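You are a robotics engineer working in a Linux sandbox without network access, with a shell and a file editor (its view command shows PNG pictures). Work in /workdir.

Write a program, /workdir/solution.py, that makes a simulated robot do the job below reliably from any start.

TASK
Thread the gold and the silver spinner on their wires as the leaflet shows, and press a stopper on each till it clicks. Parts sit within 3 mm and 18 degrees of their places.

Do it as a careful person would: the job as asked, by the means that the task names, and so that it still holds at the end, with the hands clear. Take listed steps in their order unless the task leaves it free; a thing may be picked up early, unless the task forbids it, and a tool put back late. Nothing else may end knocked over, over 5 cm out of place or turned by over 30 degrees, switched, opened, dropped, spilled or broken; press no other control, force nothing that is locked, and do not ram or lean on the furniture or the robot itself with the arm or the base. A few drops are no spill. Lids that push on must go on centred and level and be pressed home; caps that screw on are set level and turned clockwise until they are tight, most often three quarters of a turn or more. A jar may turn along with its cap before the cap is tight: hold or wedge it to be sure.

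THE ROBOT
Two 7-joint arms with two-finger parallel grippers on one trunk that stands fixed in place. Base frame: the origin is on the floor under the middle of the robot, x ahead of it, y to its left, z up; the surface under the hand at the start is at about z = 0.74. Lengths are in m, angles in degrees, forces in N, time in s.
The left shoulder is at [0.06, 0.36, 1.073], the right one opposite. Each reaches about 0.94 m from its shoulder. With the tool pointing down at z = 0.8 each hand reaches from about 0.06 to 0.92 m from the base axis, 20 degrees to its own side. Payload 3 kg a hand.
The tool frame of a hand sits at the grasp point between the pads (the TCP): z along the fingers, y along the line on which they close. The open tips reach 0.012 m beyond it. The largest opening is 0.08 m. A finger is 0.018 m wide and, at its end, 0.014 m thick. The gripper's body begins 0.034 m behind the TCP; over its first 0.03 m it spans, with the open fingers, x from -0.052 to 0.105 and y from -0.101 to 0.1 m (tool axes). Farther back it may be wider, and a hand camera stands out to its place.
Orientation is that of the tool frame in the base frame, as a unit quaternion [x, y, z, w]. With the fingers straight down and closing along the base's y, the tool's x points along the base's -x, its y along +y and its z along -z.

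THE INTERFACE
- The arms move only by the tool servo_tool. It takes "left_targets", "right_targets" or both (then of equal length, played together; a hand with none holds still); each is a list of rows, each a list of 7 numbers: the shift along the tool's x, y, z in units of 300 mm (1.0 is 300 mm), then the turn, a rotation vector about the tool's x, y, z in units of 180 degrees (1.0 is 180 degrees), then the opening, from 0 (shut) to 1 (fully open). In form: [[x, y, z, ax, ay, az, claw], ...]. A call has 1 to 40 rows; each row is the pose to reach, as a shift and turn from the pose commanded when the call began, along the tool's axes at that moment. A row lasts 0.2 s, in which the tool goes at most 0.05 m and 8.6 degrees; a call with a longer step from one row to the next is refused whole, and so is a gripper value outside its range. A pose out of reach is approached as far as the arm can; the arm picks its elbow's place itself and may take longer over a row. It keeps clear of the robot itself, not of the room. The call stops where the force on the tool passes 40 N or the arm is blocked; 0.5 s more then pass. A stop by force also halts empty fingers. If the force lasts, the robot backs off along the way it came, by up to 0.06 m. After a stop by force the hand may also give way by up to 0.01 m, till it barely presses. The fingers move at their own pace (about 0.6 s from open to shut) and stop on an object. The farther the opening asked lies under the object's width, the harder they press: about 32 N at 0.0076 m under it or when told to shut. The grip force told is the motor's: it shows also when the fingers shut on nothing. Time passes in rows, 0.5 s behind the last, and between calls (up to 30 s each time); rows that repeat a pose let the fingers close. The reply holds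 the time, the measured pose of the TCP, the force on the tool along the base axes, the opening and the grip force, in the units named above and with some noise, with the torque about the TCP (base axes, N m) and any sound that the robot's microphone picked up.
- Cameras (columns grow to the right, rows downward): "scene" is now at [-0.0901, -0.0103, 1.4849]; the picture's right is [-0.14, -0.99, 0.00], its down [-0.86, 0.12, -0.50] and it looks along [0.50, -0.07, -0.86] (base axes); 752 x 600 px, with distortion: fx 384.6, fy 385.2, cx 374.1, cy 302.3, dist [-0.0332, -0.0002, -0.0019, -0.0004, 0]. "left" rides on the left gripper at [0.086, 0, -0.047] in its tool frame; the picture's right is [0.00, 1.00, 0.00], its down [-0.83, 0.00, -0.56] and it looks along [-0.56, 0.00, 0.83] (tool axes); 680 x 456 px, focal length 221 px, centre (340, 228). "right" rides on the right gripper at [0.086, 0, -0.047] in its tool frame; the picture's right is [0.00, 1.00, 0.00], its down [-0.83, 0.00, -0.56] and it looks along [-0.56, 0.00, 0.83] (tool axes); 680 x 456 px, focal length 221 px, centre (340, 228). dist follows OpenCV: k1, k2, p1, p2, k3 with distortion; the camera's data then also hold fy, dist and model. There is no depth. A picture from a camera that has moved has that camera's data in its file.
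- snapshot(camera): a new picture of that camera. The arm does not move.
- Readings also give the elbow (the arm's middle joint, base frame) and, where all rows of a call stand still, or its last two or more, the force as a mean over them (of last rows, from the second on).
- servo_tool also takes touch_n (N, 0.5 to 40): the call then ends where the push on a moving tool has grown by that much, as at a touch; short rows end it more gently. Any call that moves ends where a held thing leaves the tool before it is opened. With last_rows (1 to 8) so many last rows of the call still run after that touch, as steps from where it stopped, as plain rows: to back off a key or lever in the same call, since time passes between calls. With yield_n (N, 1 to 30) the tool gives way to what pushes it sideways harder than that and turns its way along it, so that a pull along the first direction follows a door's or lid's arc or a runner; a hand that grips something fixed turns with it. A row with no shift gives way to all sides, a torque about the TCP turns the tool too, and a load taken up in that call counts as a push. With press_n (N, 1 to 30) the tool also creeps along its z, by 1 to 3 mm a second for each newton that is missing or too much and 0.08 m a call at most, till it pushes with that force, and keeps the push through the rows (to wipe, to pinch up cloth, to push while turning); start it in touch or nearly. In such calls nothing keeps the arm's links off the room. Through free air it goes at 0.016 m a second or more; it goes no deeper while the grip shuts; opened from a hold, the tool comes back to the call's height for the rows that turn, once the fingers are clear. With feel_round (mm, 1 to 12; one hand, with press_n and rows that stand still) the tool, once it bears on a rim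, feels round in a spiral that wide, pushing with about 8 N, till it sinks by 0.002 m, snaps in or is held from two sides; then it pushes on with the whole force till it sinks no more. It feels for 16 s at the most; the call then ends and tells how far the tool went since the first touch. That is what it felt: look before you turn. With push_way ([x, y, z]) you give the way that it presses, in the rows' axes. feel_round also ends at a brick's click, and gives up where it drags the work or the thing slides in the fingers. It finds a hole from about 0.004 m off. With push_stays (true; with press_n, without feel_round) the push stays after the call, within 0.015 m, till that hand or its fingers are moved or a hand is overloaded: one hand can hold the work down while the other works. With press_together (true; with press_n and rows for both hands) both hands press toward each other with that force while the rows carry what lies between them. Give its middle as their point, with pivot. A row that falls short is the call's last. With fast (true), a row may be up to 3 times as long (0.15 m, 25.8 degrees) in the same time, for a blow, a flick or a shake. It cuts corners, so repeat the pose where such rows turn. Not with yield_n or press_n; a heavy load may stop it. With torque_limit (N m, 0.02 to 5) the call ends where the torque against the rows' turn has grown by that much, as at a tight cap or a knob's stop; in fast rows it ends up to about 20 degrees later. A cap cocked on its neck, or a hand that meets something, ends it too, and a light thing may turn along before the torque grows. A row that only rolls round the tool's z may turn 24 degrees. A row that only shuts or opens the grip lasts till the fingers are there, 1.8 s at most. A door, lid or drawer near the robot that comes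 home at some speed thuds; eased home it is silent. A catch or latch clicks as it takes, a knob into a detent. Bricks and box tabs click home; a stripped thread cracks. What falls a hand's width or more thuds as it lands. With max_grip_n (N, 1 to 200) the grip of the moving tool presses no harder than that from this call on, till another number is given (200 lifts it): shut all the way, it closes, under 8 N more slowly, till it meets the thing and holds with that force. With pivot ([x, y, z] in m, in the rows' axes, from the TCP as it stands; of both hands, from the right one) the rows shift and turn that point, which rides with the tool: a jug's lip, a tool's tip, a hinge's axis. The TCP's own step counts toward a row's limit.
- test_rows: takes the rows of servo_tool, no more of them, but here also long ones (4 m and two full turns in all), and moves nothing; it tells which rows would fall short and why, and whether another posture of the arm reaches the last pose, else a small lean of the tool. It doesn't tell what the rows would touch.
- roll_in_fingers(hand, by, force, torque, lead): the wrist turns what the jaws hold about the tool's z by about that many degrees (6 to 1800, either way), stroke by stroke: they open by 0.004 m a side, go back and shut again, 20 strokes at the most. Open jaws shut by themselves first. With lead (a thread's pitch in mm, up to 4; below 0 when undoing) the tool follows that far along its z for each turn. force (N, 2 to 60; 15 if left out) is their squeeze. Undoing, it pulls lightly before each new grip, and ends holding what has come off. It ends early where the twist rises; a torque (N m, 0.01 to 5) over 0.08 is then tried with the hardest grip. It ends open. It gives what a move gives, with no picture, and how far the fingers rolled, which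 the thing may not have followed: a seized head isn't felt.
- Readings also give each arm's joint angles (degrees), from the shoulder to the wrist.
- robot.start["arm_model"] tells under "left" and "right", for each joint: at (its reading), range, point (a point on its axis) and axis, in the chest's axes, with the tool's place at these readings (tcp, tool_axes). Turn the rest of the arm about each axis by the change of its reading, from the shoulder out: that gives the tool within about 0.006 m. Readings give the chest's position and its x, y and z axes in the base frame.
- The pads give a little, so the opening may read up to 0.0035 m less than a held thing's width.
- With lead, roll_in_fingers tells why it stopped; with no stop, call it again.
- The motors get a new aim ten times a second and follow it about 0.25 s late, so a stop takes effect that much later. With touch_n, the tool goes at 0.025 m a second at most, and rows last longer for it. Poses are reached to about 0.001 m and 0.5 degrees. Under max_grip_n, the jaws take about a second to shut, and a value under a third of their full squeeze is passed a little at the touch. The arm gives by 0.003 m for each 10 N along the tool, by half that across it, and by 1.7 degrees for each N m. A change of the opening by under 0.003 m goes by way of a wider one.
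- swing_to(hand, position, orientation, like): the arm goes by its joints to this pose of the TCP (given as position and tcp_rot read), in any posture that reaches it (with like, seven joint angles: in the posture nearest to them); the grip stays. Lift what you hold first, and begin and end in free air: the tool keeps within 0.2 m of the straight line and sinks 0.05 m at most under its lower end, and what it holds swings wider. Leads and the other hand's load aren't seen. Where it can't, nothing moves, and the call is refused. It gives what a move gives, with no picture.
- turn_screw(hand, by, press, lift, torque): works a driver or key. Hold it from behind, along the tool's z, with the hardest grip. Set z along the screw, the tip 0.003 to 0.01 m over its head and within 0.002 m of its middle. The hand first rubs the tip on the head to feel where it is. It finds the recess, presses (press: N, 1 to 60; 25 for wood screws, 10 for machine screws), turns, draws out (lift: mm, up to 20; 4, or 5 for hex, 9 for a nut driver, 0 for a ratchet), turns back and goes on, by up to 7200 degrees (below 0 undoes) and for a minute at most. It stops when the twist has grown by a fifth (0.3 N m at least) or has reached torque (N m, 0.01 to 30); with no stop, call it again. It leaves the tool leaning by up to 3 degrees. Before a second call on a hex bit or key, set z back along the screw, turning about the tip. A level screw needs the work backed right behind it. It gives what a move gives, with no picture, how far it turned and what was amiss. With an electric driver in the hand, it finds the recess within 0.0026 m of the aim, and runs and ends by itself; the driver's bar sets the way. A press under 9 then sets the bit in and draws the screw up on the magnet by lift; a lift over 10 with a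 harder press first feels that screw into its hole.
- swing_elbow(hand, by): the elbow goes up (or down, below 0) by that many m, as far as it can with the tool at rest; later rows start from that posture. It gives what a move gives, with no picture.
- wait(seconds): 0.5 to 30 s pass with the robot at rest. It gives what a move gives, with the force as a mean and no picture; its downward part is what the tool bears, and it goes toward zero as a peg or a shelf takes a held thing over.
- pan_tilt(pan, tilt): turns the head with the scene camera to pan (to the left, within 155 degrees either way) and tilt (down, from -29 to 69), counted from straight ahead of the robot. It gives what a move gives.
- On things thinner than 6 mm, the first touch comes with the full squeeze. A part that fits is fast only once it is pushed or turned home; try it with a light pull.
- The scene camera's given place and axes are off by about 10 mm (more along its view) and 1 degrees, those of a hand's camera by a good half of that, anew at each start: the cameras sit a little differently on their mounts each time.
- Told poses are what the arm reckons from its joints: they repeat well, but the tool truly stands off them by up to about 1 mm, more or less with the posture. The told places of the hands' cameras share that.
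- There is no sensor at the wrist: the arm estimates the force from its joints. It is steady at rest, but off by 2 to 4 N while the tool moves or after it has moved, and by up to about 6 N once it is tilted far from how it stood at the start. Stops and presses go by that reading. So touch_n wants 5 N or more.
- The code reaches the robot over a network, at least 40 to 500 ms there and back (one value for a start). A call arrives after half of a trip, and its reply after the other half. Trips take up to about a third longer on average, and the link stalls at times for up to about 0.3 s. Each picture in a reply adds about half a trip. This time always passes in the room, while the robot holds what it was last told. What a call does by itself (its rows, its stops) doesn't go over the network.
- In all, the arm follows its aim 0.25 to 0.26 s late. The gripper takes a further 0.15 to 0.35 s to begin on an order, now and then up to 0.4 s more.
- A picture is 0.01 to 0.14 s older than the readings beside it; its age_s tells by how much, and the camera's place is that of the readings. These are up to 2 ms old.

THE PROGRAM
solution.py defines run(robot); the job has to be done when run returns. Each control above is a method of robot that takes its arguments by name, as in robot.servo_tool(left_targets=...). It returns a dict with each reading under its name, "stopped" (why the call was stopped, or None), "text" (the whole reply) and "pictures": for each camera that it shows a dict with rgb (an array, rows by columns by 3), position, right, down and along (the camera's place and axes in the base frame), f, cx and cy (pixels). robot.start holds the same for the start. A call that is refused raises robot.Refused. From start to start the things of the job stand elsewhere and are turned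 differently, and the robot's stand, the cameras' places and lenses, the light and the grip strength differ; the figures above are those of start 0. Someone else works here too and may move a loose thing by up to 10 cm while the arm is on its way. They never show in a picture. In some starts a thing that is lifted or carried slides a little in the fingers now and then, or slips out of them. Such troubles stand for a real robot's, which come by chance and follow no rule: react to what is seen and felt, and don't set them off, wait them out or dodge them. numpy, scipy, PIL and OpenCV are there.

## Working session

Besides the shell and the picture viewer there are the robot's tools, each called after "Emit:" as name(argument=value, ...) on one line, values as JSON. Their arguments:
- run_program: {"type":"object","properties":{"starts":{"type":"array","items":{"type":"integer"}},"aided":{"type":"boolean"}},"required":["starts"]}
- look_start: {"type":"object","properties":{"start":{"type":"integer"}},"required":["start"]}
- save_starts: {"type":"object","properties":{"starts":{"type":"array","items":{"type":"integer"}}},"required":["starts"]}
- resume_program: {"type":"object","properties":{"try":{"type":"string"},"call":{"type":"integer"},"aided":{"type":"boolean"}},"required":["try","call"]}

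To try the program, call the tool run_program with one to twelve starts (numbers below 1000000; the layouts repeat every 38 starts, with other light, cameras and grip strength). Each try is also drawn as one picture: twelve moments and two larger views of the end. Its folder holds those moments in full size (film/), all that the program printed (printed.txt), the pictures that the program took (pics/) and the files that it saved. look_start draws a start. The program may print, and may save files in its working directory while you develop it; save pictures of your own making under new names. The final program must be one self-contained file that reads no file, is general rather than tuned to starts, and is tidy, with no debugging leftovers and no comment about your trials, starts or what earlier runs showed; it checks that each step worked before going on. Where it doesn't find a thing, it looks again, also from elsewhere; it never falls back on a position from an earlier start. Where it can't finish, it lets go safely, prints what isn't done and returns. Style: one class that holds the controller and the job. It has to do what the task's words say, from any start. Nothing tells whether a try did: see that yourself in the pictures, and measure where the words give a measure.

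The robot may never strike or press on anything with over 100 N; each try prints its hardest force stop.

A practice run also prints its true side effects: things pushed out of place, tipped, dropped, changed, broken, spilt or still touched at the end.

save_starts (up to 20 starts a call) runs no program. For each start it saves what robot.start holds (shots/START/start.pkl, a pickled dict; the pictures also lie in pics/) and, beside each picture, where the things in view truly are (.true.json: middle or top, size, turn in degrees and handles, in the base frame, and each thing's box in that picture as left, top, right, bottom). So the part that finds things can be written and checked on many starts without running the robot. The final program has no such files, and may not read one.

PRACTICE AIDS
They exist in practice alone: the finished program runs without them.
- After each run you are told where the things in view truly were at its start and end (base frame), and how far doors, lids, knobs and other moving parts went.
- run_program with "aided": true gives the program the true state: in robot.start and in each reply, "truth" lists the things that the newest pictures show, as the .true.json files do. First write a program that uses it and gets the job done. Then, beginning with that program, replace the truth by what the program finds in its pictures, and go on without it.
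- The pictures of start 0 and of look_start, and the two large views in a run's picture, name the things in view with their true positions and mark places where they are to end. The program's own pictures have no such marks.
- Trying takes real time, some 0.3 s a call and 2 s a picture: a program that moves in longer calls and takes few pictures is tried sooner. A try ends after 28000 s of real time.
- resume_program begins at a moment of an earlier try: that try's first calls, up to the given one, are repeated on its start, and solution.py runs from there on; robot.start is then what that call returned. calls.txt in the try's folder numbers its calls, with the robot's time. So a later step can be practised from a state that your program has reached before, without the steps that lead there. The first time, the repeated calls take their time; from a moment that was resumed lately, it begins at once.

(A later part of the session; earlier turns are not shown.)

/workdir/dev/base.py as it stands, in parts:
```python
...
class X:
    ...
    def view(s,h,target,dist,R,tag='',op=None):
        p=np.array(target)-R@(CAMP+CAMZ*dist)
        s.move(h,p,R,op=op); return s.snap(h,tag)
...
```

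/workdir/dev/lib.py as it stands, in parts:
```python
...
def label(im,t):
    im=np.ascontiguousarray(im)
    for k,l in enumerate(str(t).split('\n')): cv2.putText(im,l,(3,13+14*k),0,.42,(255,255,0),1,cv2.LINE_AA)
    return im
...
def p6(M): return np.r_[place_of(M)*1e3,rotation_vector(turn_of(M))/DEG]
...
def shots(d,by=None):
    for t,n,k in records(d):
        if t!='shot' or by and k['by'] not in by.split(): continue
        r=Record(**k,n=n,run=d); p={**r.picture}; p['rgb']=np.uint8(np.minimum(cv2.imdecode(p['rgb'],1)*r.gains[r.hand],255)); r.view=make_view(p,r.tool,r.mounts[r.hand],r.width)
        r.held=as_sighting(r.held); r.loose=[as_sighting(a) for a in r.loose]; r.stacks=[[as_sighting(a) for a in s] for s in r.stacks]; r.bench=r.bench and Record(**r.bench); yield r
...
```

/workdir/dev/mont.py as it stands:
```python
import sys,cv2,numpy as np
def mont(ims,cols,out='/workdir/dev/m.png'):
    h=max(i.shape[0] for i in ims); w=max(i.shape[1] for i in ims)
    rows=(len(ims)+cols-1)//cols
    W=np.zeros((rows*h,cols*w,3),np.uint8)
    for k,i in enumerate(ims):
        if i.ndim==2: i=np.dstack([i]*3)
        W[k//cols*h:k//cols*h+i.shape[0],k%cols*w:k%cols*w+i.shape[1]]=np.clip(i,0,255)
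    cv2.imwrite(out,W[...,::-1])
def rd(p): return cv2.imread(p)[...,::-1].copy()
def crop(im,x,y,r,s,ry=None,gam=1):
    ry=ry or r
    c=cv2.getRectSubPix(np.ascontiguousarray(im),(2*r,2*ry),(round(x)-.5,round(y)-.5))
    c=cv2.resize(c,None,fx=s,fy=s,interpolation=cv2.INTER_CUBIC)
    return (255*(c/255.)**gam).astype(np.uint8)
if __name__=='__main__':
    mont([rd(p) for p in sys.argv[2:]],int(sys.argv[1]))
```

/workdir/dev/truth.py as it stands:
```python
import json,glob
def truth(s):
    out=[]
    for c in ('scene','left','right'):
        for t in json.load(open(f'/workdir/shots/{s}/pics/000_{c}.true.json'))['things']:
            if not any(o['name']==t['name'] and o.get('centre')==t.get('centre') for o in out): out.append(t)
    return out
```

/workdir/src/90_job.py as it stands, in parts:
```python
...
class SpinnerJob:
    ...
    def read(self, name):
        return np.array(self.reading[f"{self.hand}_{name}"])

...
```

```bash
cd /workdir && sed -n 271,520p src/90_job.py; cat dev/trace.py dev/sub.py dev/rep.py dev/seg.sh
```

```text
        direct = self.plan(part, [true_hold(part)], self.goal_on(wire))
        if direct and direct.pick.cost < 6:
            return altered(direct, direct=True)
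        upturned = part.sort.family == "stopper" and part.pose[2, 2] < -0.7
        rough = self.plan(part, rough_holds(part),
                          table_goal(self.bench, self.reliefs(), place_of(part.pose), 0.02, 90 * upturned))
        if rough and not (direct and direct.pick.cost < rough.pick.cost + 4):
            return altered(rough, direct=False)
        if direct:
            return altered(direct, direct=True)
        self.forget(part)
        self.lost[part.sort.name] = place_of(part.pose)
        raise RuntimeError(f"there is no way to grip the {part.sort.name}")

    def observe(self, part, view, views):
        """Adds a view to those of a loose part and returns its sighting in them all."""
        if self.tool()[2, 3] > TABLE + 0.09 and self.check_jig(view):
            raise RuntimeError("the jig has been moved")
        views += windows([view], middle_of(part), part.sort.extent + 20 * MM)
        seen = sight(part.sort, middle_of(part), views, self.bench, 5 * MM)
        if min(seen.rating, rated(part.sort, seen.pose, views[-1:]).rating) < 0.12:
            self.refuted.append(part)
            self.forget(part)
            self.lost[part.sort.name] = place_of(part.pose)
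            raise RuntimeError(f"the {part.sort.name} isn't where it was seen")
        return seen

    def examine(self, part, plan, views):
        """Comes down toward a part, adding to the views of it, and brings its sighting up to date."""
        self.use(plan.hand)
        self.opening = 0.05
        for height in (100, 55, 20):
            self.travel(shifted(plan.pick.tool, height * MM * Z))
            seen = self.observe(part, self.look(), views)
        while len(views) < 7 and in_doubt(seen, views, self.bench):
            seen = self.observe(part, self.look_at(middle_of(seen), 30 * MM, views[2:]), views)
        part.pose = seen.pose

    def pick_up(self, part, wire):
        """Grips a part and lifts it clear; returns the plan that the grip belongs to."""
        plan, views = self.choose_plan(part, wire), {hand: [] for hand in SIDE}
        for _ in range(3):
            self.examine(part, plan, views[plan.hand])
            plan = self.choose_plan(part, wire)
            self.use(plan.hand)
            above = shifted(plan.pick.tool, 20 * MM * Z)
            if self.is_at(above, 12 * MM, 17):
                break
        else:
            self.travel(above)
        self.opening = plan.pick.opening
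        self.reach(above)
        self.reach(shifted(plan.pick.tool, 3 * MM * Z), 5 * MM, touch_n=8)
        self.shift(place_of(plan.pick.tool) - place_of(self.tool()), 1.5 * MM)
        if plan.rim:
            self.creep(FEEL, 0.7 * MM, 3.5)
            self.shift(min(0.3 * MM + plan.rim / 2, 2 * MM) * Z)
        self.forget(part)
        self.held = altered(part, pose=inverse(self.tool()) @ (plan.pick.tool @ inverse(plan.grip) if plan.direct else part.pose))
        self.set_jaws(0, max_grip_n=8 if plan.rim else 200)
        if plan.direct and abs(self.read("gripper_width") + 1.3 * MM - plan.width) > 2 * MM:
            self.let_go(plan.pick.opening)
            self.loose.append(part)
            raise RuntimeError(f"the fingers didn't close squarely on the {part.sort.name}")
        self.held.pose[1, 3] *= not plan.direct
        self.shift(25 * MM * Z, 5 * MM)
        return plan

    def set_down(self, tool):
        """Lays the held part on the table under a tool pose."""
        lowest = apply(tool, np.vstack([cloud_of(self.held), fingers(0, 0.03)]))[:, 2].min()
        landing = shifted(tool, (TABLE + MM - lowest) * Z)
        self.travel(shifted(landing, (15 * MM + self.held.sort.extent) * Z))
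        self.move(landing, 4 * MM, touch_n=6)
        self.loose.append(altered(self.held, pose=self.tool() @ self.held.pose))
        self.let_go(self.read("gripper_width") + 14 * MM)

    # ------------------------------------------------------------ threading

    def check_seat(self, view):
        """Takes note if a view shows that the held part has slid or turned between the pads."""
        fits = [sight_in_hand(self.held, view, *freedom) for freedom in ((MM, 0), (6 * MM, 0), (6 * MM, 20))]
        best = np.argmax([seen.rating - doubt for seen, doubt in zip(fits, (0, 0.12, 0.27))])
        if best:
            self.held = fits[best]

    def aim(self, wire):
        """Brings the held part just over a wire's tip, measuring both; returns where to let it go."""
        sort = self.held.sort
        for _ in range(4):
            goal = self.goal_on(wire)
            place = self.choose_stance(goal.poses @ inverse(self.held.pose), goal.costs, 2 * sort.radius, goal.reliefs)
            place.height, place.spin = goal.heights[place.index], goal.spins[place.index]
            self.travel(self.over_wire(wire, place, WIRE_TIP + sort.half + 45 * MM))
            views = [self.look()]
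            if self.fit_jig(views):
                self.reach(self.over_wire(wire, place, WIRE_TIP + sort.half + 10 * MM), 0.012)
                views.append(self.look())
                self.check_seat(views[-1])
                if self.fit_jig(views):
                    return place
        raise RuntimeError(f"the {sort.name} can't be brought over its wire")

    def over_wire(self, wire, place, height):
        """The tool pose that puts the held part on a wire's axis at that height."""
        return on_wire(self.bench.jig, wire, height, place.spin) @ inverse(self.held.pose)

    def creep(self, depth, step, most):
        """Steps down until something pushes back with that force or snaps; tells whether nothing did."""
        rest, count = self.read("wrist_force"), int(np.ceil(depth / step))
        for _ in range(count):
            self.shift(-depth / count * Z)
            push = self.read("wrist_force") - rest
            if max(push[2], length(push[:2]) / 1.5) > most or self.heard("snap"):
                return False
        return True

    def start_on_wire(self, wire):
        """Feels the held part's bore onto a wire; returns where to let it go."""
        place, sort = self.aim(wire), self.held.sort
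        for along, across in ((0, 0), (1.8, 0), (-1.8, 0), (0, 1.8), (0, -1.8)):
            sideways = self.tool()[:3, 1]
            start = shifted(self.over_wire(wire, place, WIRE_TIP + sort.half + 2 * MM),
                            (along * np.cross(sideways, Z) + across * sideways) * MM)
            self.move(start, 3 * MM)
            self.settle(start)
            if self.creep((7.5 if sort.family == "stopper" else 10) * MM, 2.1 * MM, 4):
                return place
            self.move(shifted(start, 4 * MM * Z), 4 * MM)
            self.check_seat(self.look())
        raise RuntimeError(f"the {sort.name} doesn't go onto its wire")

    def thread(self, wire):
        """Slides the held part down a wire, or presses it on until it clicks if it is a stopper; returns its spin."""
        place = self.start_on_wire(wire)
        depth = self.tool()[2, 3] - self.over_wire(wire, place, place.height)[2, 3]
        if self.held.sort.family == "stopper":
            self.creep(depth + 7 * MM, MM, 15)
            if not self.heard("snap"):
                raise RuntimeError("the stopper didn't click")
        else:
            self.shift(-depth * Z, 4 * MM, touch_n=7)
        self.let_go(place.opening)
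        return place.spin

    def inspect(self, wire, step, spin=0.0):
        """Tells whether a step's part shows on its wire, and notes how it and the blade sit; spin is the blade's."""
        views = []
        for _ in range(3):
            tip = on_wire(self.bench.jig, wire, WIRE_TIP, spin)
            views.append(self.look_at(place_of(tip), 30 * MM, views, tip[:3, 0], 105 if step < BLADE_STEP else 45))
            self.fit_jig(views[-1:])
            for seen_step in sorted({min(step, BLADE_STEP), step}):
                part = sight_on_wire(seen_step, wire, self.bench.jig, views[-1:])
                if part.rating > 0.2:
                    self.stacks[wire][seen_step:seen_step + 1] = [altered(part, pose=inverse(self.bench.jig) @ part.pose)]
            if part.rating > 0.2:
                return True
        return False

    def blade_spin(self, wire):
        """By how many degrees a wire's blade, if it has one, is turned from pointing outward."""
        for blade in self.stacks[wire][BLADE_STEP:]:
            leaf = apply(inverse(on_wire(np.eye(4), wire, 0)) @ blade.pose, LEAF_WAIST)
            return np.arctan2(leaf[1], leaf[0]) / DEG
        return 0.0

    def turn_blade(self, wire):
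        """Swings a wire's blade toward pointing outward, with the open fingers as a fork."""
        blade, spin = self.stacks[wire][BLADE_STEP], self.blade_spin(wire)
        aim = spin - np.clip(spin, -90, 90)
        arc = on_wire(self.bench.jig, wire, blade.pose[2, 3], spaced(spin, aim - FORK_LAG * np.sign(spin), 5))
        reliefs, jaws = self.reliefs(without=blade), fingers(0.025, 0.036)
        forks = [(hand, arc @ pose(FORK, attitude(yaw))) for hand in SIDE for yaw in (0, 180)]
        costs = [np.max(strain(hand, tools) + self.aversion(hand, tools) + crowding(hand, tools, jaws, reliefs))
                 for hand, tools in forks]
        hand, tools = forks[np.argmin(costs)]
        if min(costs) > UNFIT:
            raise RuntimeError(f"there is no room to turn the {WIRES[wire]} blade")
        self.use(hand)
        self.opening = 0.036
        self.travel(shifted(tools[0], 45 * MM * Z))
        self.reach(tools[0], 5 * MM, touch_n=7)
        self.set_jaws(0.025)
        self.play(tools, touch_n=8)
        self.let_go(0.036)
        self.inspect(wire, BLADE_STEP, aim)

    def add_part(self, wire):
        """One try at putting the next part on a wire."""
        step = len(self.stacks[wire])
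        sort = STEPS[step][wire]
        if abs(self.read("joint angles")[2]) > 25:
            self.withdraw(HOME)
        plan = self.pick_up(self.locate(sort), wire)
        if not plan.direct:
            self.set_down(plan.place.tool)
        elif not self.inspect(wire, step, self.thread(wire) * (step == BLADE_STEP)):
            self.lost[sort.name] = place_of(on_wire(self.bench.jig, wire, 0))
            raise RuntimeError(f"the {sort.name} isn't on its wire")

    def recover(self):
        """Gets the hand free and empty after a mishap."""
        self.shift(np.clip(0.95 - self.tool()[2, 3], 0, 0.05) * Z)
        if self.held:
            goal = table_goal(self.bench, self.reliefs(), place_of(self.tool()), 0.05, 0)
            self.set_down(self.choose_stance(goal.poses @ pose(turn=FINGERS_DOWN), 0, 0.025, goal.reliefs).tool)

    def attempt(self, action, *arguments):
        """Carries out an action and tells whether it worked; if it didn't, the hand is made free again."""
        for tries, deed in enumerate([lambda: action(*arguments)] + 3 * [self.recover]):
            try:
                deed()
                return tries == 0
            except (RuntimeError, self.robot.Refused) as trouble:
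                print(f"Setback: {trouble}.")
        return False

    def run(self):
        abandoned = {}
        for step, wire in itertools.product(range(len(STEPS)), (0, 1)):
            try:
                for _ in range(8):
                    if wire not in abandoned and len(self.stacks[wire]) == step:
                        self.attempt(self.add_part, wire)
                for _ in range(6):
                    if abs(self.blade_spin(wire)) > 8:
                        self.attempt(self.turn_blade, wire)
            except LookupError as trouble:
                abandoned[wire] = trouble
            if len(self.stacks[wire]) == step:
                abandoned.setdefault(wire, "too many tries")
        self.attempt(self.withdraw)
        for wire, trouble in abandoned.items():
            print(f"Not done: the {WIRES[wire]} spinner, from step {len(self.stacks[wire]) + 1} on ({trouble}).")


def run(robot):
    SpinnerJob(robot).run()


# ---- development tracing (not part of the final program)
import sys,pickle,time,functools,traceback,warnings
warnings.simplefilter('ignore',RuntimeWarning)
np.set_printoptions(precision=1,suppress=True,linewidth=200)
cv2.setNumThreads(1)
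_LIMIT=1300; _J=None; _shots=[]; _n=[0]; _truth={}
def _log(*a): print('%4d %5.0f'%(_n[0],_J.reading['time_s'] if _J else 0),*a,flush=True)
def _p(P): return '%s t%.0f y%.0f'%(place_of(P)*1e3,angle_between(P[:3,2],Z)/DEG,np.arctan2(P[1,0],P[0,0])/DEG)
def _true(sort,near):
    c=[t for t in _truth.get('now',[]) if t['name'].replace('spinner ','').replace('wire ','grey ')==sort.name]
    return min(c,key=lambda t:length(near-t['centre'])) if c else None
def _err(s,T=np.eye(4)):
    m=apply(T,middle_of(s)); t=_true(s.sort,m)
    return ' TRUE err %s t%d y%d'%((m-t['centre'])@turn_of(T)*1e3,t['tilt'],t['yaw']) if t else ''
def _wrap(name,say,cls=None):
    f=getattr(cls,name) if cls else globals()[name]
    @functools.wraps(f)
    def g(*a,**k):
        t0=time.process_time(); r=f(*a,**k); m=say(r,*a,**k)
        if m: _log(name,m,'(%.0fs)'%(time.process_time()-t0) if time.process_time()-t0>3 else '')
        return r
    setattr(cls,name,g) if cls else globals().__setitem__(name,g)
def _pitch(T): return round(np.arctan2(T[2,0],-T[2,2])/DEG)
def _dump(tag,**k): pickle.dump((tag,_n[0],k),open('log.pkl','ab'))
def _ss(s): return (s.sort.name,s.pose)
def _state(J): return dict(mounts=J.mounts,gains=J.gains,hand=J.hand,opening=J.opening,surveys=J.surveys,bench=J.bench and {k:v for k,v in vars(J.bench).items() if k!='ground'},loose=[_ss(s) for s in J.loose],stacks=[[_ss(s) for s in st] for st in J.stacks],held=J.held and _ss(J.held))
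_wrap('plan_carry',lambda p,*a:'NONE' if not p else '%s c%.1f(%.1f,%.1f) p%d>%d w%d o%s'%(p.hand[0],p.cost,p.pick.cost,p.place.cost,_pitch(p.pick.tool),_pitch(p.place.tool),p.width*1e3,place_of(inverse(p.grip))[::2]*1e3))
_wrap('observe',lambda s,J,p,v,V:'%.2f/%.2f b%.2f %s%s'%(s.rating,rated(s.sort,s.pose,V[-1:]).rating,bore_evidence(s.sort,s.pose[None],V)[0],_p(s.pose),_err(s)),SpinnerJob)
_wrap('sight_on_wire',lambda s,step,w,*a:'%s %.2f dz%.1f %s%s'%(s.sort.name,s.rating,(s.pose[2,3]-TABLE-seat_height(step))*1e3,_p(s.pose),_err(s)))
_wrap('sight_in_hand',lambda s,h,*a:'%.2f moved %s turned %s%s'%(s.rating,(place_of(s.pose)-place_of(h.pose))*1e3,rotation_vector(turn_of(s.pose)@turn_of(h.pose).T)/DEG,_err(s,_J.tool())))
_wrap('find_parts',lambda F,W,*a:'%d of %d '%(len(F),len(W))+' '.join('%s:%.2f'%(f.sort.name[:4],f.rating) for f in F if f.rating<.45))
_wrap('place_jig',lambda r,J,jig:_p(jig),SpinnerJob)
_wrap('fit_jig',lambda r,J,v:'%s %.2f %s'%(r,score(J.jig_form(),J.bench.jig[None],v)[0],_p(J.bench.jig)),SpinnerJob)
_wrap('can_reach',lambda r,*a:not r and 'NO',SpinnerJob)
_wrap('set_jaws',lambda r,J,o,**k:not o and 'width %.1f F%s'%(J.read('gripper_width')*1e3,J.read('wrist_force')),SpinnerJob)
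class _Robot:
    def __init__(s,r): s.r=r; s.start=r.start; s.Refused=r.Refused; s.track=[]
    def __getattr__(s,name):
        def f(**k):
            r=getattr(s.r,name)(**k); _n[0]+=1
            if name=='snapshot':
                _truth['now']=r.get('truth',[]); p=r['pictures'][k['camera']]; fr=sys._getframe(1); fr=fr.f_back if fr.f_code.co_name=='look' else fr
                _dump('shot',by=fr.f_code.co_name,picture={**p,'rgb':cv2.imencode('.png',p['rgb'])[1]},tool=_J.tool(),width=_J.read('gripper_width'),truth=_truth['now'],**_state(_J))
            elif name=='servo_tool':
                s.track.append((r[_J.hand+'_position'][2]*1e3,r[_J.hand+'_wrist_force']))
                if r['stopped'] or r.get('heard'): _log('  !',r['stopped'],r.get('heard'),np.array(r[_J.hand+'_position'])*1e3,r[_J.hand+'_wrist_force'])
            elif name=='test_rows' and 'short' in r['text']: _log('  ',r['text'][:150])
            return r
        return f
_creep=SpinnerJob.creep
def _c(J,*a,**k):
    J.robot.track=[]; r=_creep(J,*a,**k); T=J.robot.track; _log('creep',r,' '.join('%.1f:%.0f/%.0f'%(z,f[2]-T[0][1][2],length(np.subtract(f,T[0][1])[:2])) for z,f in T)); return r
SpinnerJob.creep=_c
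_add=SpinnerJob.add_part
def _a(J,wire):
    if _n[0]>_LIMIT: raise LookupError('dev limit')
    _log('=====',STEPS[len(J.stacks[wire])][wire].name); _dump('state',time=J.reading['time_s'],at=J.reading['left_position']+J.reading['right_position'],**_state(J)); return _add(J,wire)
SpinnerJob.add_part=_a
def _restore(J,k):
    K={s.name:s for st in STEPS for s in st}; S=lambda a:Record(sort=K[a[0]],pose=a[1],rating=.5)
    J.mounts,J.gains,J.hand,J.opening,J.surveys=k['mounts'],k['gains'],k['hand'],k['opening'],k['surveys']
    J.bench=Record(**k['bench']); J.place_jig(J.bench.jig); J.loose=[S(a) for a in k['loose']]; J.stacks=tuple([S(a) for a in st] for st in k['stacks']); J.held=k['held'] and S(k['held'])
def _records(path):
    with open(path,'rb') as f:
        while f.peek(1): yield pickle.load(f)
def _main(J): J.run()
def run(robot):
    global _J
    if 'arm_model' not in robot.start or robot.start.get('time_s',9)>1: robot.start={**robot.wait(seconds=.5),'pictures':pickle.load(open('/workdir/shots/0/start.pkl','rb'))['pictures']}
    out=sys.stdout; sys.stdout=open('out.txt','w'); _J=J=SpinnerJob(_Robot(robot))
    try:
        if robot.start['time_s']>1:
            import glob
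            at=robot.start['left_position']+robot.start['right_position']
            C=[(length(np.subtract(k['at'],at)),n,k) for d in open('/workdir/dev/resume.txt').read().split() for t,n,k in _records(f'/workdir/runs/{d}/log.pkl') if t=='state']
            d,_n[0],k=min(C,key=lambda c:c[0]); _log('resumed',d); _restore(J,k)
        _main(J)
    except Exception: print(traceback.format_exc()); print('CRASH',traceback.format_exc()[-300:],file=out)
    finally: _log('END cpu %.0f'%time.process_time(),[len(s) for s in J.stacks]); _dump('state',time=J.reading['time_s'],at=J.reading['left_position']+J.reading['right_position'],**_state(J)); sys.stdout=out
def sub(f,a,b):
    import glob
    f=glob.glob(f'/workdir/src/{f}*')[0] if f[0].isdigit() else f
    s=open(f).read(); assert s.count(a)==1,(f,a,s.count(a)); open(f,'w').write(s.replace(a,b))

def cut(f,a,b,new):
    import glob
    f=glob.glob(f'/workdir/src/{f}*')[0] if f[0].isdigit() else f
    s=open(f).read(); assert s.count(a)==1,(f,a,s.count(a)); i=s.index(a); j=s.index(b,i+1) if b else len(s); open(f,'w').write(s[:i]+new+s[j:])
exec(open('/workdir/dev/lib.py').read())
import re
for d in sorted(sum((glob.glob('runs/'+a+'*') for a in sys.argv[1:]),[])):
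    L=open(d+'/out.txt').read().split('\n'); o=[]; cur=''; 
    for l in L:
        if '=====' in l:
            name=l.split('===== ')[1]
            if name==cur and 'stop' not in name: o.append('again %s@%s'%(name,l.split()[0]))
            cur=name; n=l.split()[0]
        elif l.startswith(('Setback','Not','Trace')) or 'Error' in l: o.append('[%s] %s'%(n,l.replace('Setback: ','')[:110]))
        elif ' END ' in l: o.insert(0,' '.join(l.split()))
    dz=[float(x) for x in re.findall(r' dz(\S+)',' '.join(L))]
    print(d[5:],'; '.join(o),'| NO',sum('can_reach NO' in l for l in L),'miss',sum('creep False' in l for l in L),'dz %.1f..%.1f'%(min(dz+[0]),max(dz+[0])))
# seg.sh run from to [pattern to drop]
awk -v a=$2 -v b=$3 '{if($1+0>0)n=$1+0; if(n>=a&&n<=b)print}' runs/$1/out.txt | grep -v -E "plan_carry NONE|place_jig|${4:-xxxx}" | awk '/plan_carry/{p=$0;next} {if(p)print p; p=""; print}' | sed -E 's/ +/ /g; s/TRUE err/E/' | cut -c1-${W:-130}
```

```bash
cd /workdir && python dev/rep.py 022; sh dev/seg.sh 022_start4 150 215 fit_jig; cat dev/lib.py
```

```text
022_start13 826 1261 END cpu 282 [7, 4]; [159] the jig has been moved.; again nickel body@166; [431] the silver blade is not in the fingers.; again silver blade@476; [476] the silver blade isn't where it was seen.; again silver blade@505; [505] the silver blade is not in the fingers.; again silver blade@595; [595] the silver blade isn't where it was seen.; again silver blade@615; [615] the silver blade isn't where it was seen.; again silver blade@642; [642] the silver blade isn't where it was seen.; again silver blade@690; [690] the silver blade isn't where it was seen.; again silver blade@716; [716] the silver blade isn't where it was seen.; [783] Not done: the silver spinner, from step 5 on (too many tries). |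 NO 0 miss 3 dz -1.2..2.0
022_start2 709 1037 END cpu 171 [7, 7]; again gold blade@417 | NO 0 miss 3 dz -2.0..1.9
022_start20 905 1290 END cpu 260 [7, 4]; [428] the silver blade is not in the fingers.; again silver blade@472; [472] the silver blade isn't where it was seen.; again silver blade@492; [492] the silver blade isn't where it was seen.; again silver blade@511; [511] the silver blade is not in the fingers.; again silver blade@570; [570] the silver blade is not in the fingers.; again silver blade@610; [610] the silver blade is not in the fingers.; again silver blade@660; [660] the silver blade is not in the fingers.; again silver blade@700; [700] the silver blade is not in the fingers.; [793] the grey stopper isn't where it was seen.; [806] the grey stopper isn't where it was seen.; [828] the grey stopper isn't where it was seen.; [851] Not done: the silver spinner, from step 5 on (too many tries). | NO 0 miss 7 dz -1.7..0.9
022_start22 718 977 END cpu 166 [7, 7]; again gold blade@399 | NO 0 miss 4 dz -0.9..1.5
022_start4 1244 1770 END cpu 241 [7, 6]; [156] the right hand didn't arrive (stopped in row 5 (right hand): the force on the tool changed by as much as was a; again nickel body@173; [173] the right hand didn't arrive (stopped in row 5 (right hand): the force on the tool changed by as much as was a; again nickel body@190; [190] the right hand didn't arrive (stopped in row 6 (right hand): the force on the tool changed by as much as was a; again nickel body@207; [207] the right hand didn't arrive (stopped in row 6 (right hand): the force on the tool changed by as much as was a; again nickel body@246; [246] the right hand didn't arrive (stopped in row 5 (right hand): the force on the tool changed by as much as was a; again nickel body@287; [427] the jig has been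 moved.; again white bead@434; [434] the jig has been moved.; again white bead@439; again gold blade@624; again silver blade@736; [918] the stopper didn't click.; [1007] the grey stopper isn't where it was seen.; [1014] there is no room for the right hand.; [1014] the right hand was stopped on its way (stopped in row 15 (right hand): the force on the tool passed its limit ; [1014] the right hand was stopped on its way (stopped in row 4 (right hand): the force on the tool passed its limit a; [1014] the right hand was stopped on its way (stopped in row 3 (right hand): the force on the tool passed its limit a; [1155] there is no room for the right hand.; [1213] the grey stopper isn't where it was seen.; [1221] the jig has been moved.; [1241] there is no way to grip the grey stopper.; [1241] Not done: the silver spinner, from step 7 on (too many tries). | NO 9 miss 3 dz -1.2..1.9
022_start7 783 1345 END cpu 331 [4, 7]; [354] the gold blade isn't where it was seen.; again gold blade@367; [367] the gold blade isn't where it was seen.; again gold blade@396; [396] there is no way to grip the gold blade.; again gold blade@413; [413] the gold blade isn't where it was seen.; again gold blade@436; [436] there is no way to grip the gold blade.; again gold blade@446; [446] the gold blade is not in the fingers.; again gold blade@575; [575] the gold blade isn't where it was seen.; again gold blade@615; [615] the gold blade isn't where it was seen.; [739] Not done: the gold spinner, from step 5 on (too many tries). | NO 0 miss 2 dz -1.3..1.4
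 156 234 sight_on_wire brass body 0.51 dz0.8 [ 721. -116.4 815.6] t1 y35 E [0. 0.6 0.6] t0 y-47 
 156 234 ===== nickel body
 156 234 plan_carry r c1.1(0.5,0.3) p-10>-10 w13 o[-0.9 1.1] 
 162 241 observe 0.47/0.47 b0.83 [ 843.6 -420. 753.1] t0 y-0 E [0.6 1. 0.1] t0 y-140 
 165 244 observe 0.47/0.42 b1.57 [ 843. -420.3 753.9] t0 y0 E [-0. 0.7 0.9] t0 y-140 
 168 247 observe 0.47/0.43 b2.01 [ 843. -420.4 753.9] t0 y-0 E [-0. 0.6 0.9] t0 y-140 
 168 247 plan_carry r c1.1(0.5,0.2) p-10>-10 w13 o[-0.9 1.1] 
 172 249 ! stopped in row 5 (right hand): the force on the tool changed by as much as was asked; the commanded pose now lies on th
Setback: the right hand didn't arrive (stopped in row 5 (right hand): the force on the tool changed by as much as was asked; the c
 173 253 ===== nickel body
 173 253 plan_carry r c1.6(0.9,0.3) p10>10 w13 o[-0.6 1.1] 
 179 260 observe 0.33/0.33 b0.56 [ 843.7 -421.2 753. ] t0 y-0 E [ 0.7 -0.2 0. ] t0 y-140 
 182 264 observe 0.37/0.38 b1.61 [ 842.8 -420. 752.8] t0 y0 E [-0.2 1. -0.2] t0 y-140 
 185 267 observe 0.36/0.28 b2.36 [ 842.8 -420.2 753.3] t0 y0 E [-0.2 0.8 0.3] t0 y-140 
 185 267 plan_carry r c1.5(0.6,0.2) p10>10 w13 o[0.9 2.1] 
 189 269 ! stopped in row 5 (right hand): the force on the tool changed by as much as was asked; the commanded pose now lies on th
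Setback: the right hand didn't arrive (stopped in row 5 (right hand): the force on the tool changed by as much as was asked; the c
 190 273 ===== nickel body
 190 273 plan_carry r c2.8(0.8,0.4) p-10>-10 w13 o[3.6 1.1] 
 196 281 observe 0.43/0.43 b0.80 [ 843.6 -420.1 753.3] t0 y0 E [0.6 0.9 0.3] t0 y-140 
 199 284 observe 0.46/0.42 b1.61 [ 843.3 -420.3 753.5] t0 y-0 E [0.3 0.7 0.5] t0 y-140 
 202 287 observe 0.46/0.43 b1.94 [ 842.9 -420.3 753.9] t0 y-0 E [-0.1 0.7 0.9] t0 y-140 
 202 287 plan_carry r c3.5(0.9,0.3) p-10>-10 w13 o[5.1 0.1] 
 206 290 ! stopped in row 6 (right hand): the force on the tool changed by as much as was asked; the commanded pose now lies on th
Setback: the right hand didn't arrive (stopped in row 6 (right hand): the force on the tool changed by as much as was asked; the c
 207 294 ===== nickel body
 207 294 plan_carry r c4.0(1.3,0.3) p10>10 w13 o[-5.1 0.1] 
 213 302 observe 0.31/0.31 b0.77 [ 842.7 -420. 753.1] t0 y0 E [-0.3 1. 0.1] t0 y-140 
import sys,glob,pickle,time,os
sys.path.insert(0,'/workdir/dev')
from mont import *
from truth import truth
for f in sorted(glob.glob('/workdir/src/[0-8]*.py')): exec(compile(open(f).read(),f,'exec'))
np.set_printoptions(precision=2,suppress=True,linewidth=200)
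def draw(view,items,centre=None,r=40,s=5,gam=.65,ry=None):
    ry=ry or r
    if centre is None: centre=place_of(items[0][1])
    c=np.rint(np.clip(project(view,centre)[0],-500,1500))
    im=np.ascontiguousarray(crop(view.rgb,c[0],c[1],r,s,ry,gam=gam))
    for (form,P),col in zip(items,[(0,255,0),(0,200,255),(255,255,0)]*9):
        m=match(form,P[None],view,.8); px=project(view,m.points[0])[0]
        for q,sh,su in zip(px,m.shown[0],m.support[0]):
            if sh: cv2.circle(im,tuple(np.rint(((q-c+[r,ry]+.5)*s-.5)*16).astype(int).tolist()),20,col if su>.3 else (255,0,0),-1,cv2.LINE_AA,4)
    return im
def label(im,t):
    im=np.ascontiguousarray(im)
    for k,l in enumerate(str(t).split('\n')): cv2.putText(im,l,(3,13+14*k),0,.42,(255,255,0),1,cv2.LINE_AA)
    return im
def mk(rgb,cam):
    h=np.ones((456,680),bool); h[3:-3,3:-3]=0
    return Record(rgb=rgb,camera=cam,f=220.8,centre=np.array([339.5,227.5]),hidden=h,edges=None)
def fit_dims(maker,q,groups,sd,slack=[.01]*3+[.3]*3,widths=(2,2,1.5,1.5,1,1,.8,.8,.7,.7)):
    """groups: list of [pose, views]"""
    q=np.array(q,float); q0=q.copy(); n=len(q); sd=np.broadcast_to(sd,n)
    for wd in widths:
        H=np.diag(1/sd**2); b=-(q-q0)/sd**2; keep=[]
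        f=maker(q); fs=[maker(q+d*1e-3) for d in np.eye(n)]
        for g in groups:
            A=[]
            for v in g[1]:
                m=match(f,g[0][None],v,wd); p=m.pull[0]; pts=m.points[0]
                Jq=np.array([((outline(k,g[0][None],place_of(v.camera))[0][0]-pts)*p*1e3).sum(1) for k in fs]).T
                A.append(np.c_[p,np.cross(pts-place_of(g[0]),p),Jq,m.miss[0]]*m.support[0][:,None]**.5)
            A=np.vstack(A); N=A.T@A; Pi=np.linalg.inv(N[:6,:6]+np.diag(1/np.maximum(g[2] if len(g)>2 else slack,1e-6)**2))
            S=N[6:,6:]-N[6:,:6]@Pi@N[:6,6:]; H+=S[:-1,:-1]; b+=S[:-1,-1]; keep.append((Pi,N))
        d=np.linalg.solve(H,b); q+=d
        for g,(Pi,N) in zip(groups,keep):
            s=Pi@(N[:6,-1]-N[:6,6:-1]@d); g[0]=pose(place_of(g[0])+s[:3],rotation(s[3:])@turn_of(g[0]))
    print('q',q,'sd',np.sqrt(np.diag(np.linalg.inv(H)))*.4)
    return q
def tilt(P): return angle_between(P[:3,2],Z)/DEG
def pic(rgb,cam): return dict(rgb=rgb,position=cam[:3,3],right=cam[:3,0],down=cam[:3,1],along=cam[:3,2],f=220.8,cx=340,cy=228)
def p6(M): return np.r_[place_of(M)*1e3,rotation_vector(turn_of(M))/DEG]
S12=[0,3,4,6,7,11,15,16,21,22,25,29]
NOM=pose([.086,0,-.047],rotation(np.array([-26.79,-26.79,87.06])*DEG))
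def survey(s,C=None):
    L=pickle.load(open(f'/workdir/runs/009_start{s}/log.pkl','rb')); C=pickle.load(open('/workdir/dev/cal9b.pkl','rb')) if C is None else C
    off={h:np.mean([place_of(l[4])-place_of(l[3]@inverse(NOM)) for l in L if l[0]==h],0) for h in SIDE}
    return [make_view(pic(l[2],l[3]),shifted(l[3]@inverse(NOM),off[l[0]]),C.get((s,l[0]),NOM),l[5]) for l in L]
def run8():
    x=np.array([-0.16,6.05,2.35,0.18,0.03,0.02]); C=pickle.load(open('/workdir/dev/cal9b.pkl','rb'))[0,'right']
    W={'a':.035,'b':.035,'done':.035,'body':.035}
    return [make_view(pic(l[1],l[2]),l[3],C,W.get(l[0],.0146 if i<17 else .0108)) for i,l in enumerate(pickle.load(open('/workdir/runs/008_start0/log.pkl','rb')))]
import warnings; warnings.simplefilter('ignore',RuntimeWarning)
KIND={k.name:k for st in STEPS for k in st}
def kind_of(t): return KIND[t['name'].replace('spinner ','').replace('wire ','grey ')]
def parts_truth(s): return [t for t in truth(s%38) if 'board' not in t['name'] and 'jig' not in t['name']]
def scene(s):
    V=survey(s); b=pickle.load(open('/workdir/dev/bench9.pkl','rb'))[s]
    for i,v in enumerate(V): v.rgb=np.clip(v.rgb*b.gain['right' if i<8 else 'left'],0,255).astype('u1')
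    return V,b
def true_sighting(t,V,b,n=4):
    k=kind_of(t); c=np.array(t['centre']); near=nearest_windows(V,c,45*MM,n)
    return sight(k,c,near,b,3*MM+k.extent/4),near
def stack_clouds(jig,counts): return [cloud_of(Record(sort=STEPS[k][w],pose=on_wire(jig,w,seat_height(k)))) for w in (0,1) for k in range(counts[w])]
def pitch_of(T): return np.arctan2(T[2,0],-T[2,2])/DEG
def describe(p): return 'NONE' if not p else '%s c%.1f(%.1f,%.1f) p%d>%d w%d o%s'%(p.hand[0],p.cost,p.pick.cost,p.place.cost,round(pitch_of(p.pick.tool)),round(pitch_of(p.place.tool)),p.width*1e3,np.rint(place_of(inverse(p.grip))[::2]*1e3))
def topview(b,L,f,r=60,tool=None,op=None,txt=''):
    R=obstacles(b,[cloud_of(g) for g in L if g is not f])[1]; im=cv2.applyColorMap(np.uint8(np.minimum(np.sqrt(R.astype(float))*25,255)),cv2.COLORMAP_BONE)[...,::-1].copy()
    im[cells(cloud_of(f))]=(255,200,0); im[cells(apply(f.pose,f.sort.core))]=(255,0,0)
    if tool is not None: p=fingers(op,op); im[cells(apply(tool,p[p[:,2]>0]))]=(0,255,0)
    c=cells(place_of(f.pose)); return label(cv2.resize(im[c[0]-r:c[0]+r,c[1]-r:c[1]+r][::-1,::-1],(240,240),interpolation=0),txt)
def case(s):
    b=pickle.load(open('dev/bench9.pkl','rb'))[s]; b.ground=ground_of(b); return b,[Record(sort=KIND[n],pose=P) for n,P in pickle.load(open('dev/loose9.pkl','rb'))[s]]
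def records(d):
    with open(glob.glob(f'/workdir/runs/{d}/log.pkl')[0],'rb') as f:
        while f.peek(1): yield pickle.load(f)
def as_sighting(a): return a and Record(sort=KIND[a[0]],pose=a[1],rating=.5)
def shots(d,by=None):
    for t,n,k in records(d):
        if t!='shot' or by and k['by'] not in by.split(): continue
        r=Record(**k,n=n,run=d); p={**r.picture}; p['rgb']=np.uint8(np.minimum(cv2.imdecode(p['rgb'],1)*r.gains[r.hand],255)); r.view=make_view(p,r.tool,r.mounts[r.hand],r.width)
        r.held=as_sighting(r.held); r.loose=[as_sighting(a) for a in r.loose]; r.stacks=[[as_sighting(a) for a in s] for s in r.stacks]; r.bench=r.bench and Record(**r.bench); yield r
def true_of(r,sort,near):
    c=[t for t in r.truth if t['name'].replace('spinner ','').replace('wire ','grey ')==sort.name]
    return min(c,key=lambda t:length(near-t['centre'])) if c else None
def run_scene(d):
    R=[]
    for r in shots(d,'survey'):
        R.append(r)
        if len(R)==16: break
    k=next(k for t,n,k in records(d) if k['bench']); b=Record(**k['bench']); b.ground=ground_of(b); V=[]; T={}
    for r in R:
        p={**r.picture}; p['rgb']=np.uint8(np.minimum(cv2.imdecode(p['rgb'],1)*k['gains'][r.hand],255)); V.append(make_view(p,r.tool,k['mounts'][r.hand],r.width))
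        for t in r.truth:
            if t['name'].split()[-1] in ('bead','body','blade','stopper'): T[t['name'],'stopper' in t['name'] and tuple(np.round(t['centre'],2))]=t
    return V,b,list(T.values())
def case(s):
    b,L=pickle.load(open(f'/workdir/dev/cases/{s}.pkl','rb')); b=Record(**b); b.ground=ground_of(b); return b,[as_sighting(a) for a in L]
def save_case(s,b,F): pickle.dump(({k:v for k,v in vars(b).items() if k!='ground'},[(f.sort.name,f.pose) for f in F]),open(f'/workdir/dev/cases/{s}.pkl','wb'))
def views_of(s):
    return scene(s)[0] if s in S12 else run_scene(os.path.basename(glob.glob(f'/workdir/runs/01[578]_start{s}')[0]))[0]
```

```bash
cd /workdir && grep -E '^ *[0-9]+ +[0-9]+ +!' runs/022_start4/out.txt | sed -E 's/stopped in row/row/; s/the force on the tool//; s/the commanded pose now lies.*hand  *//' | awk '{s=$0; if(length(s)>220) s=substr(s,1,90) " ... " substr(s,length(s)-90); print s}'; ls runs/022_start4 runs/022_start4/film
```

```text
 172   249   ! row 5 (right hand):  changed by as much as was asked; the commanded pose now lies on the row's line, as far along as the tool got None [ 843.1 -419.4  766.7] [0.1, -0.8, 0.9]
 189   269   ! row 5 (right hand):  changed by as much as was asked; the commanded pose now lies on the row's line, as far along as the tool got None [ 843.9 -418.9  766.6] [0.9, -1.5, 1.0]
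 206   290   ! row 6 (right hand):  changed by as much as was asked; the commanded pose now lies on the row's line, as far along as the tool got None [ 849.3 -422.3  764.1] [-0.7, -1.1, 1.7]
 245   333   ! row 6 (right hand):  changed by as much as was asked; the commanded pose now lies on the row's line, as far along as the tool got None [ 847.6 -421.8  763.9] [-0.5, -1.2, 1.7]
 286   383   ! row 5 (right hand):  changed by as much as was asked; the commanded pose now lies on the row's line, as far along as the tool got None [ 843.8 -420.4  765.2] [0.5, -0.7, 1.9]
 910  1264   ! None snap [ 721.3 -115.8  889.5] [0.5, -2.3, 0.8]
 971  1350   ! None thud [ 663.1 -155.9  970.3] [-0.1, 1.4, -0.9]
1068  1490   ! row 15 (right hand):  passed its limit at 45 N (the readings are from after the stop); the commanded pose is now the measured one None [ 630.3 -187.8  873.3] [-3.2, -4.8, 4.0]
1071  1496   ! row 4 (right hand):  passed its limit at 40 N (the readings are from after the stop); the commanded pose is now the measured one thud [ 631.5 -187.8  879.5] [-2.0, -2.6, 4.5]
1074  1500   ! row 3 (right hand):  passed its limit at 40 N (the readings are from after the stop); the commanded pose is now the measured one thud [ 628.8 -185.6  876.9] [-1.2, -0.3, 0.4]
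1206  1696   ! None thud [  1.6 126.6 949.4] [0.3, -4.0, -0.1]
1241  1760   ! None pop, thud [735.  -68.5 905.2] [0.8, -1.9, 0.3]
runs/022_start4:
calls.txt
film
film.png
log.pkl
out.txt
pics
printed.txt
solution.py

runs/022_start4/film:
00_0s.png
01_50s.png
02_109s.png
03_174s.png
04_273s.png
05_418s.png
06_604s.png
07_834s.png
08_1030s.png
09_1269s.png
10_1483s.png
11_1770s.png
```

```bash
cd /workdir && W=170 sh dev/seg.sh 022_start4 918 1160 xxx | head -90
```

```text
 918 1277 fit_jig True 0.53 [ 675.7 -147.4 740. ] t0 y-145 
 918 1277 sight_on_wire gold blade 0.52 dz-0.5 [ 720.6 -115.8 856.1] t9 y37 E [-0.6 0.9 -0.5] t9 y38 
 918 1277 sight_on_wire grey stopper 0.54 dz1.1 [ 720.7 -115.9 881.6] t0 y35 E [-0.3 0.1 0.6] t0 y105 
 918 1277 ===== grey stopper
 918 1277 plan_carry l c14.6(3.8,8.2) p10>100 w12 o[-3. 9.] 
 927 1296 observe 0.27/0.27 b0.00 [842.3 194.6 746.5] t0 y-0 E [-0.7 0.6 0.5] t90 y89 
 930 1299 observe 0.27/0.26 b0.00 [842.6 194.2 746.8] t0 y-0 E [-0.4 0.2 0.8] t90 y89 
 933 1302 observe 0.27/0.21 b0.00 [842.7 194.1 747. ] t0 y-0 E [-0.3 0.1 1. ] t90 y89 
 933 1302 plan_carry l c2.9(0.8,0.8) p-10>-10 w12 o[-0. 8.] 
 939 1310 observe 0.36/0.39 b-0.18 [843. 194.1 745.8] t90 y7 E [ 0. 0.1 -0.2] t90 y89 
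 942 1314 observe 0.34/0.20 b0.60 [843.1 194. 746. ] t90 y10 E [ 0.1 0. -0. ] t90 y89 
 945 1317 observe 0.33/0.14 b1.39 [843.4 193.9 746.2] t90 y-174 E [ 0.4 -0.1 0.2] t90 y89 
 945 1317 plan_carry l c13.7(3.3,7.8) p10>100 w12 o[-4.5 8. ] 
 951 1326 observe 0.33/0.37 b1.38 [843.3 193.9 746.2] t90 y-179 E [ 0.3 -0.1 0.2] t90 y89 
 954 1329 observe 0.34/0.38 b1.40 [843.3 193.9 746.2] t90 y-172 E [ 0.3 -0.1 0.2] t90 y89 
 957 1333 observe 0.34/0.27 b1.38 [843.3 193.9 746.2] t90 y-180 E [ 0.3 -0.1 0.2] t90 y89 
 957 1333 plan_carry l c13.4(3.0,7.8) p10>100 w12 o[-4.5 8. ] 
 963 1340 set_jaws width 11.1 F[ 0.5 1.3 -0.3] 
 971 1350 ! None thud [ 663.1 -155.9 970.3] [-0.1, 1.4, -0.9]
 973 1357 fit_jig False 0.20 [ 675.7 -147.4 740. ] t0 y-145 
 977 1365 fit_jig True 0.75 [ 675.5 -148.5 740. ] t0 y-145 
 979 1367 sight_in_hand 0.08 moved [-0. 0. -0.] turned [ 0. -0. -0.1] E [ 37.5 27.2 -102.5] t0 y105 
 979 1367 sight_in_hand 0.10 moved [2. 0. 3.6] turned [ 0. 0. -0.1] E [ 39.6 27.2 -98.9] t0 y105 
 979 1367 sight_in_hand 0.12 moved [2. 0. 3.5] turned [ 0. -18.3 -0.1] E [ 39.5 27.2 -99. ] t0 y105 
 979 1367 fit_jig True 0.82 [ 675.6 -148.3 740. ] t0 y-145 
 987 1378 creep True 892.8:0/0 891.6:-0/1 889.6:0/0 887.5:0/0
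 999 1392 creep True 886.6:0/0 885.4:-0/0 884.4:-0/1 883.6:-0/1 883.7:-0/1 882.0:-1/1 881.0:-1/1 880.1:-1/1 879.1:-1/1 878.1:-0/0 877.0:-0/0 877.0:-0/1
Setback: the stopper didn't click.
1007 1409 ===== grey stopper
1007 1409 plan_carry r c6.7(1.0,3.8) p10>-90 w12 o[3. 8.] 
Setback: the grey stopper isn't where it was seen.
1014 1422 ===== grey stopper
1024 1435 find_parts 1 of 1 
1024 1435 plan_carry r c5.9(1.2,3.4) p0>-90 w12 o[3. 7.] 
1030 1443 observe 0.33/0.33 b0.21 [ 751.3 -191.7 745.9] t90 y60 E [ 0.3 0.3 -0.1] t90 y-17 
1033 1446 observe 0.37/0.41 b0.00 [ 751.2 -191.9 745.8] t90 y-106 E [ 0.2 0.1 -0.2] t90 y-17 
1036 1449 observe 0.35/0.27 b0.00 [ 751.3 -191.9 745.8] t90 y-99 E [ 0.3 0.1 -0.2] t90 y-17 
1041 1456 observe 0.32/0.22 b1.25 [ 751.4 -190.9 746. ] t90 y-117 E [0.4 1.1 0. ] t90 y-17 
1041 1456 plan_carry r c7.9(2.6,3.4) p0>-90 w12 o[3. 8.] 
1047 1464 observe 0.32/0.25 b1.52 [ 751.2 -191. 746.1] t90 y-114 E [0.2 1. 0.1] t90 y-17 
1050 1467 observe 0.34/0.36 b1.97 [ 751.1 -191. 746.1] t90 y-113 E [0.1 1. 0.1] t90 y-17 
1053 1471 observe 0.32/0.14 b2.64 [ 751.1 -191. 746.2] t90 y-117 E [0.1 1. 0.2] t90 y-17 
1053 1471 plan_carry r c7.0(0.7,3.3) p0>-90 w12 o[6. 7.] 
1059 1478 set_jaws width 11.1 F[ 0.7 -2. 0. ] 
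1065 1488 fit_jig False 0.56 [-603.9 455.3 740. ] t0 y-62 
Setback: there is no room for the right hand.
1068 1490 ! stopped in row 15 (right hand): the force on the tool passed its limit at 45 N (the readings are from after the stop); the commanded pose is now the measured 
Setback: the right hand was stopped on its way (stopped in row 15 (right hand): the force on the tool passed its limit at 45 N (the readings are from after the stop); the
1071 1496 ! stopped in row 4 (right hand): the force on the tool passed its limit at 40 N (the readings are from after the stop); the commanded pose is now the measured o
Setback: the right hand was stopped on its way (stopped in row 4 (right hand): the force on the tool passed its limit at 40 N (the readings are from after the stop); the 
1074 1500 ! stopped in row 3 (right hand): the force on the tool passed its limit at 40 N (the readings are from after the stop); the commanded pose is now the measured o
Setback: the right hand was stopped on its way (stopped in row 3 (right hand): the force on the tool passed its limit at 40 N (the readings are from after the stop); the 
1074 1502 ===== grey stopper
1110 1554 find_parts 1 of 1 grey:0.25 (14s)
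1110 1554 plan_carry r c6.3(3.1,1.1) p-30>-30 w17 o[0. 9.] 
1117 1578 observe 0.31/0.31 b0.74 [ 599.5 -209.1 770.8] t90 y-130 E [ 0.5 0.9 -0.2] t90 y-45 
1120 1582 observe 0.36/0.35 b1.50 [ 599. -209.1 771.3] t90 y47 E [-0. 0.9 0.3] t90 y-45 
1123 1586 observe 0.38/0.30 b2.29 [ 599. -208.9 771.2] t90 y-127 E [-0. 1.1 0.2] t90 y-45 
1129 1596 observe 0.36/0.21 b2.31 [ 598.8 -209.2 771.4] t90 y-140 E [-0.2 0.8 0.4] t90 y-45 
1129 1596 plan_carry r c6.9(3.9,0.8) p-30>-30 w17 o[-1.5 9. ] 
1136 1609 observe 0.35/0.23 b3.07 [ 598.8 -209.2 771.4] t90 y-139 E [-0.2 0.8 0.4] t90 y-45 
1139 1613 observe 0.35/0.34 b3.85 [ 598.8 -209.2 771.4] t90 y-135 E [-0.2 0.8 0.4] t90 y-45 
1142 1618 observe 0.36/0.34 b4.65 [ 598.8 -209.2 771.3] t90 y-135 E [-0.2 0.8 0.3] t90 y-45 
1142 1618 plan_carry r c7.3(3.6,0.4) p-30>-30 w17 o[4.5 9. ] 
1148 1628 set_jaws width 11.1 F[ 0.4 -3.2 1.4] 
1155 1641 ===== grey stopper
1155 1641 plan_carry r c5.5(0.8,3.4) p0>-90 w12 o[3. 7.] 
1160 1644 observe 0.32/0.32 b0.20 [ 544.1 -280.3 746. ] t90 y34 E [ 0.1 0.7 -0. ] t90 y-61 
```

```bash
cd /workdir && W=170 sh dev/seg.sh 022_start4 240 320 observe | head -30; sed -n '170,174p;963,980p' runs/022_start4/calls.txt | cut -c1-200; cat runs/022_start4/printed.txt | cut -c1-300 | head -20; cat > /tmp/a.py <<'E'
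exec(open('/workdir/dev/lib.py').read())
ims=[]
for r in shots('022_start4'):
    if r.n in (168,973,977,979,1065) or 296<r.n<310:
        print(r.n,r.by,r.hand,r.width,p6(r.tool)); 
        if r.n in (168,973,979,1065): ims.append(label(r.view.rgb.copy(),r.n))
cv2.imwrite('m.png',np.vstack([np.hstack(ims[:2]),np.hstack(ims[2:4])])[...,::-1])
E
python /tmp/a.py
```

```text
 241 330 plan_carry r c2.6(0.9,0.1) p10>10 w13 o[-3.6 1.1] 
 245 333 ! stopped in row 6 (right hand): the force on the tool changed by as much as was asked; the commanded pose now lies on the row's line, as far along as the tool g
Setback: the right hand didn't arrive (stopped in row 6 (right hand): the force on the tool changed by as much as was asked; the commanded pose now lies on the row's line
 246 337 ===== nickel body
 279 374 plan_carry r c3.5(3.3,0.1) p0>0 w13 o[-0. -0.] 
 286 383 ! stopped in row 5 (right hand): the force on the tool changed by as much as was asked; the commanded pose now lies on the row's line, as far along as the tool g
Setback: the right hand didn't arrive (stopped in row 5 (right hand): the force on the tool changed by as much as was asked; the commanded pose now lies on the row's line
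 287 387 ===== nickel body
 309 408 plan_carry r c3.2(2.1,0.2) p-10>-10 w13 o[2.1 1.1] 
 315 416 set_jaws width 13.3 F[ 2.4 -1. 1.1] 
 320 423 fit_jig True 0.65 [ 676.6 -147.2 740. ] t0 y-145 
170 247.7 s test_rows
171 249.1 s servo_tool
172 250.8 s servo_tool
173 253.0 s servo_tool
174 253.3 s test_rows
963 1340.3 s servo_tool
964 1342.5 s servo_tool
965 1342.7 s test_rows
966 1344.6 s servo_tool
967 1348.4 s servo_tool
968 1349.6 s servo_tool
969 1349.8 s snapshot
970 1350.4 s test_rows
971 1355.1 s servo_tool
972 1357.4 s servo_tool
973 1357.5 s snapshot
974 1358.1 s test_rows
975 1362.8 s servo_tool
976 1364.9 s servo_tool
977 1365.0 s snapshot
978 1367.0 s servo_tool
979 1367.1 s snapshot
980 1369.3 s servo_tool
168 examine right 0.0503 [ 842.   -420.6   774.9    29.08  167.96   -2.39]
298 examine right 0.0503 [ 838.5  -420.9   775.1    -9.37  169.53    1.02]
303 examine right 0.0503 [ 845.2  -419.    854.9   -49.65  163.15    4.11]
306 examine right 0.0503 [ 845.4  -418.8   810.2   -49.65  163.15    4.11]
309 examine right 0.0503 [ 845.1  -419.    775.    -49.65  163.15    4.11]
973 look_at left 0.0503 [ 675.2  -147.5   979.4    59.52  144.33  -13.28]
977 aim left 0.0503 [ 622.1  -182.1   937.   -104.81  -19.43 -125.41]
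979 aim left 0.0503 [ 621.   -182.2   903.   -104.81  -19.43 -125.41]
1065 aim right 0.0111 [ 632.6  -185.6   939.9   -83.27   59.03   83.27]
```

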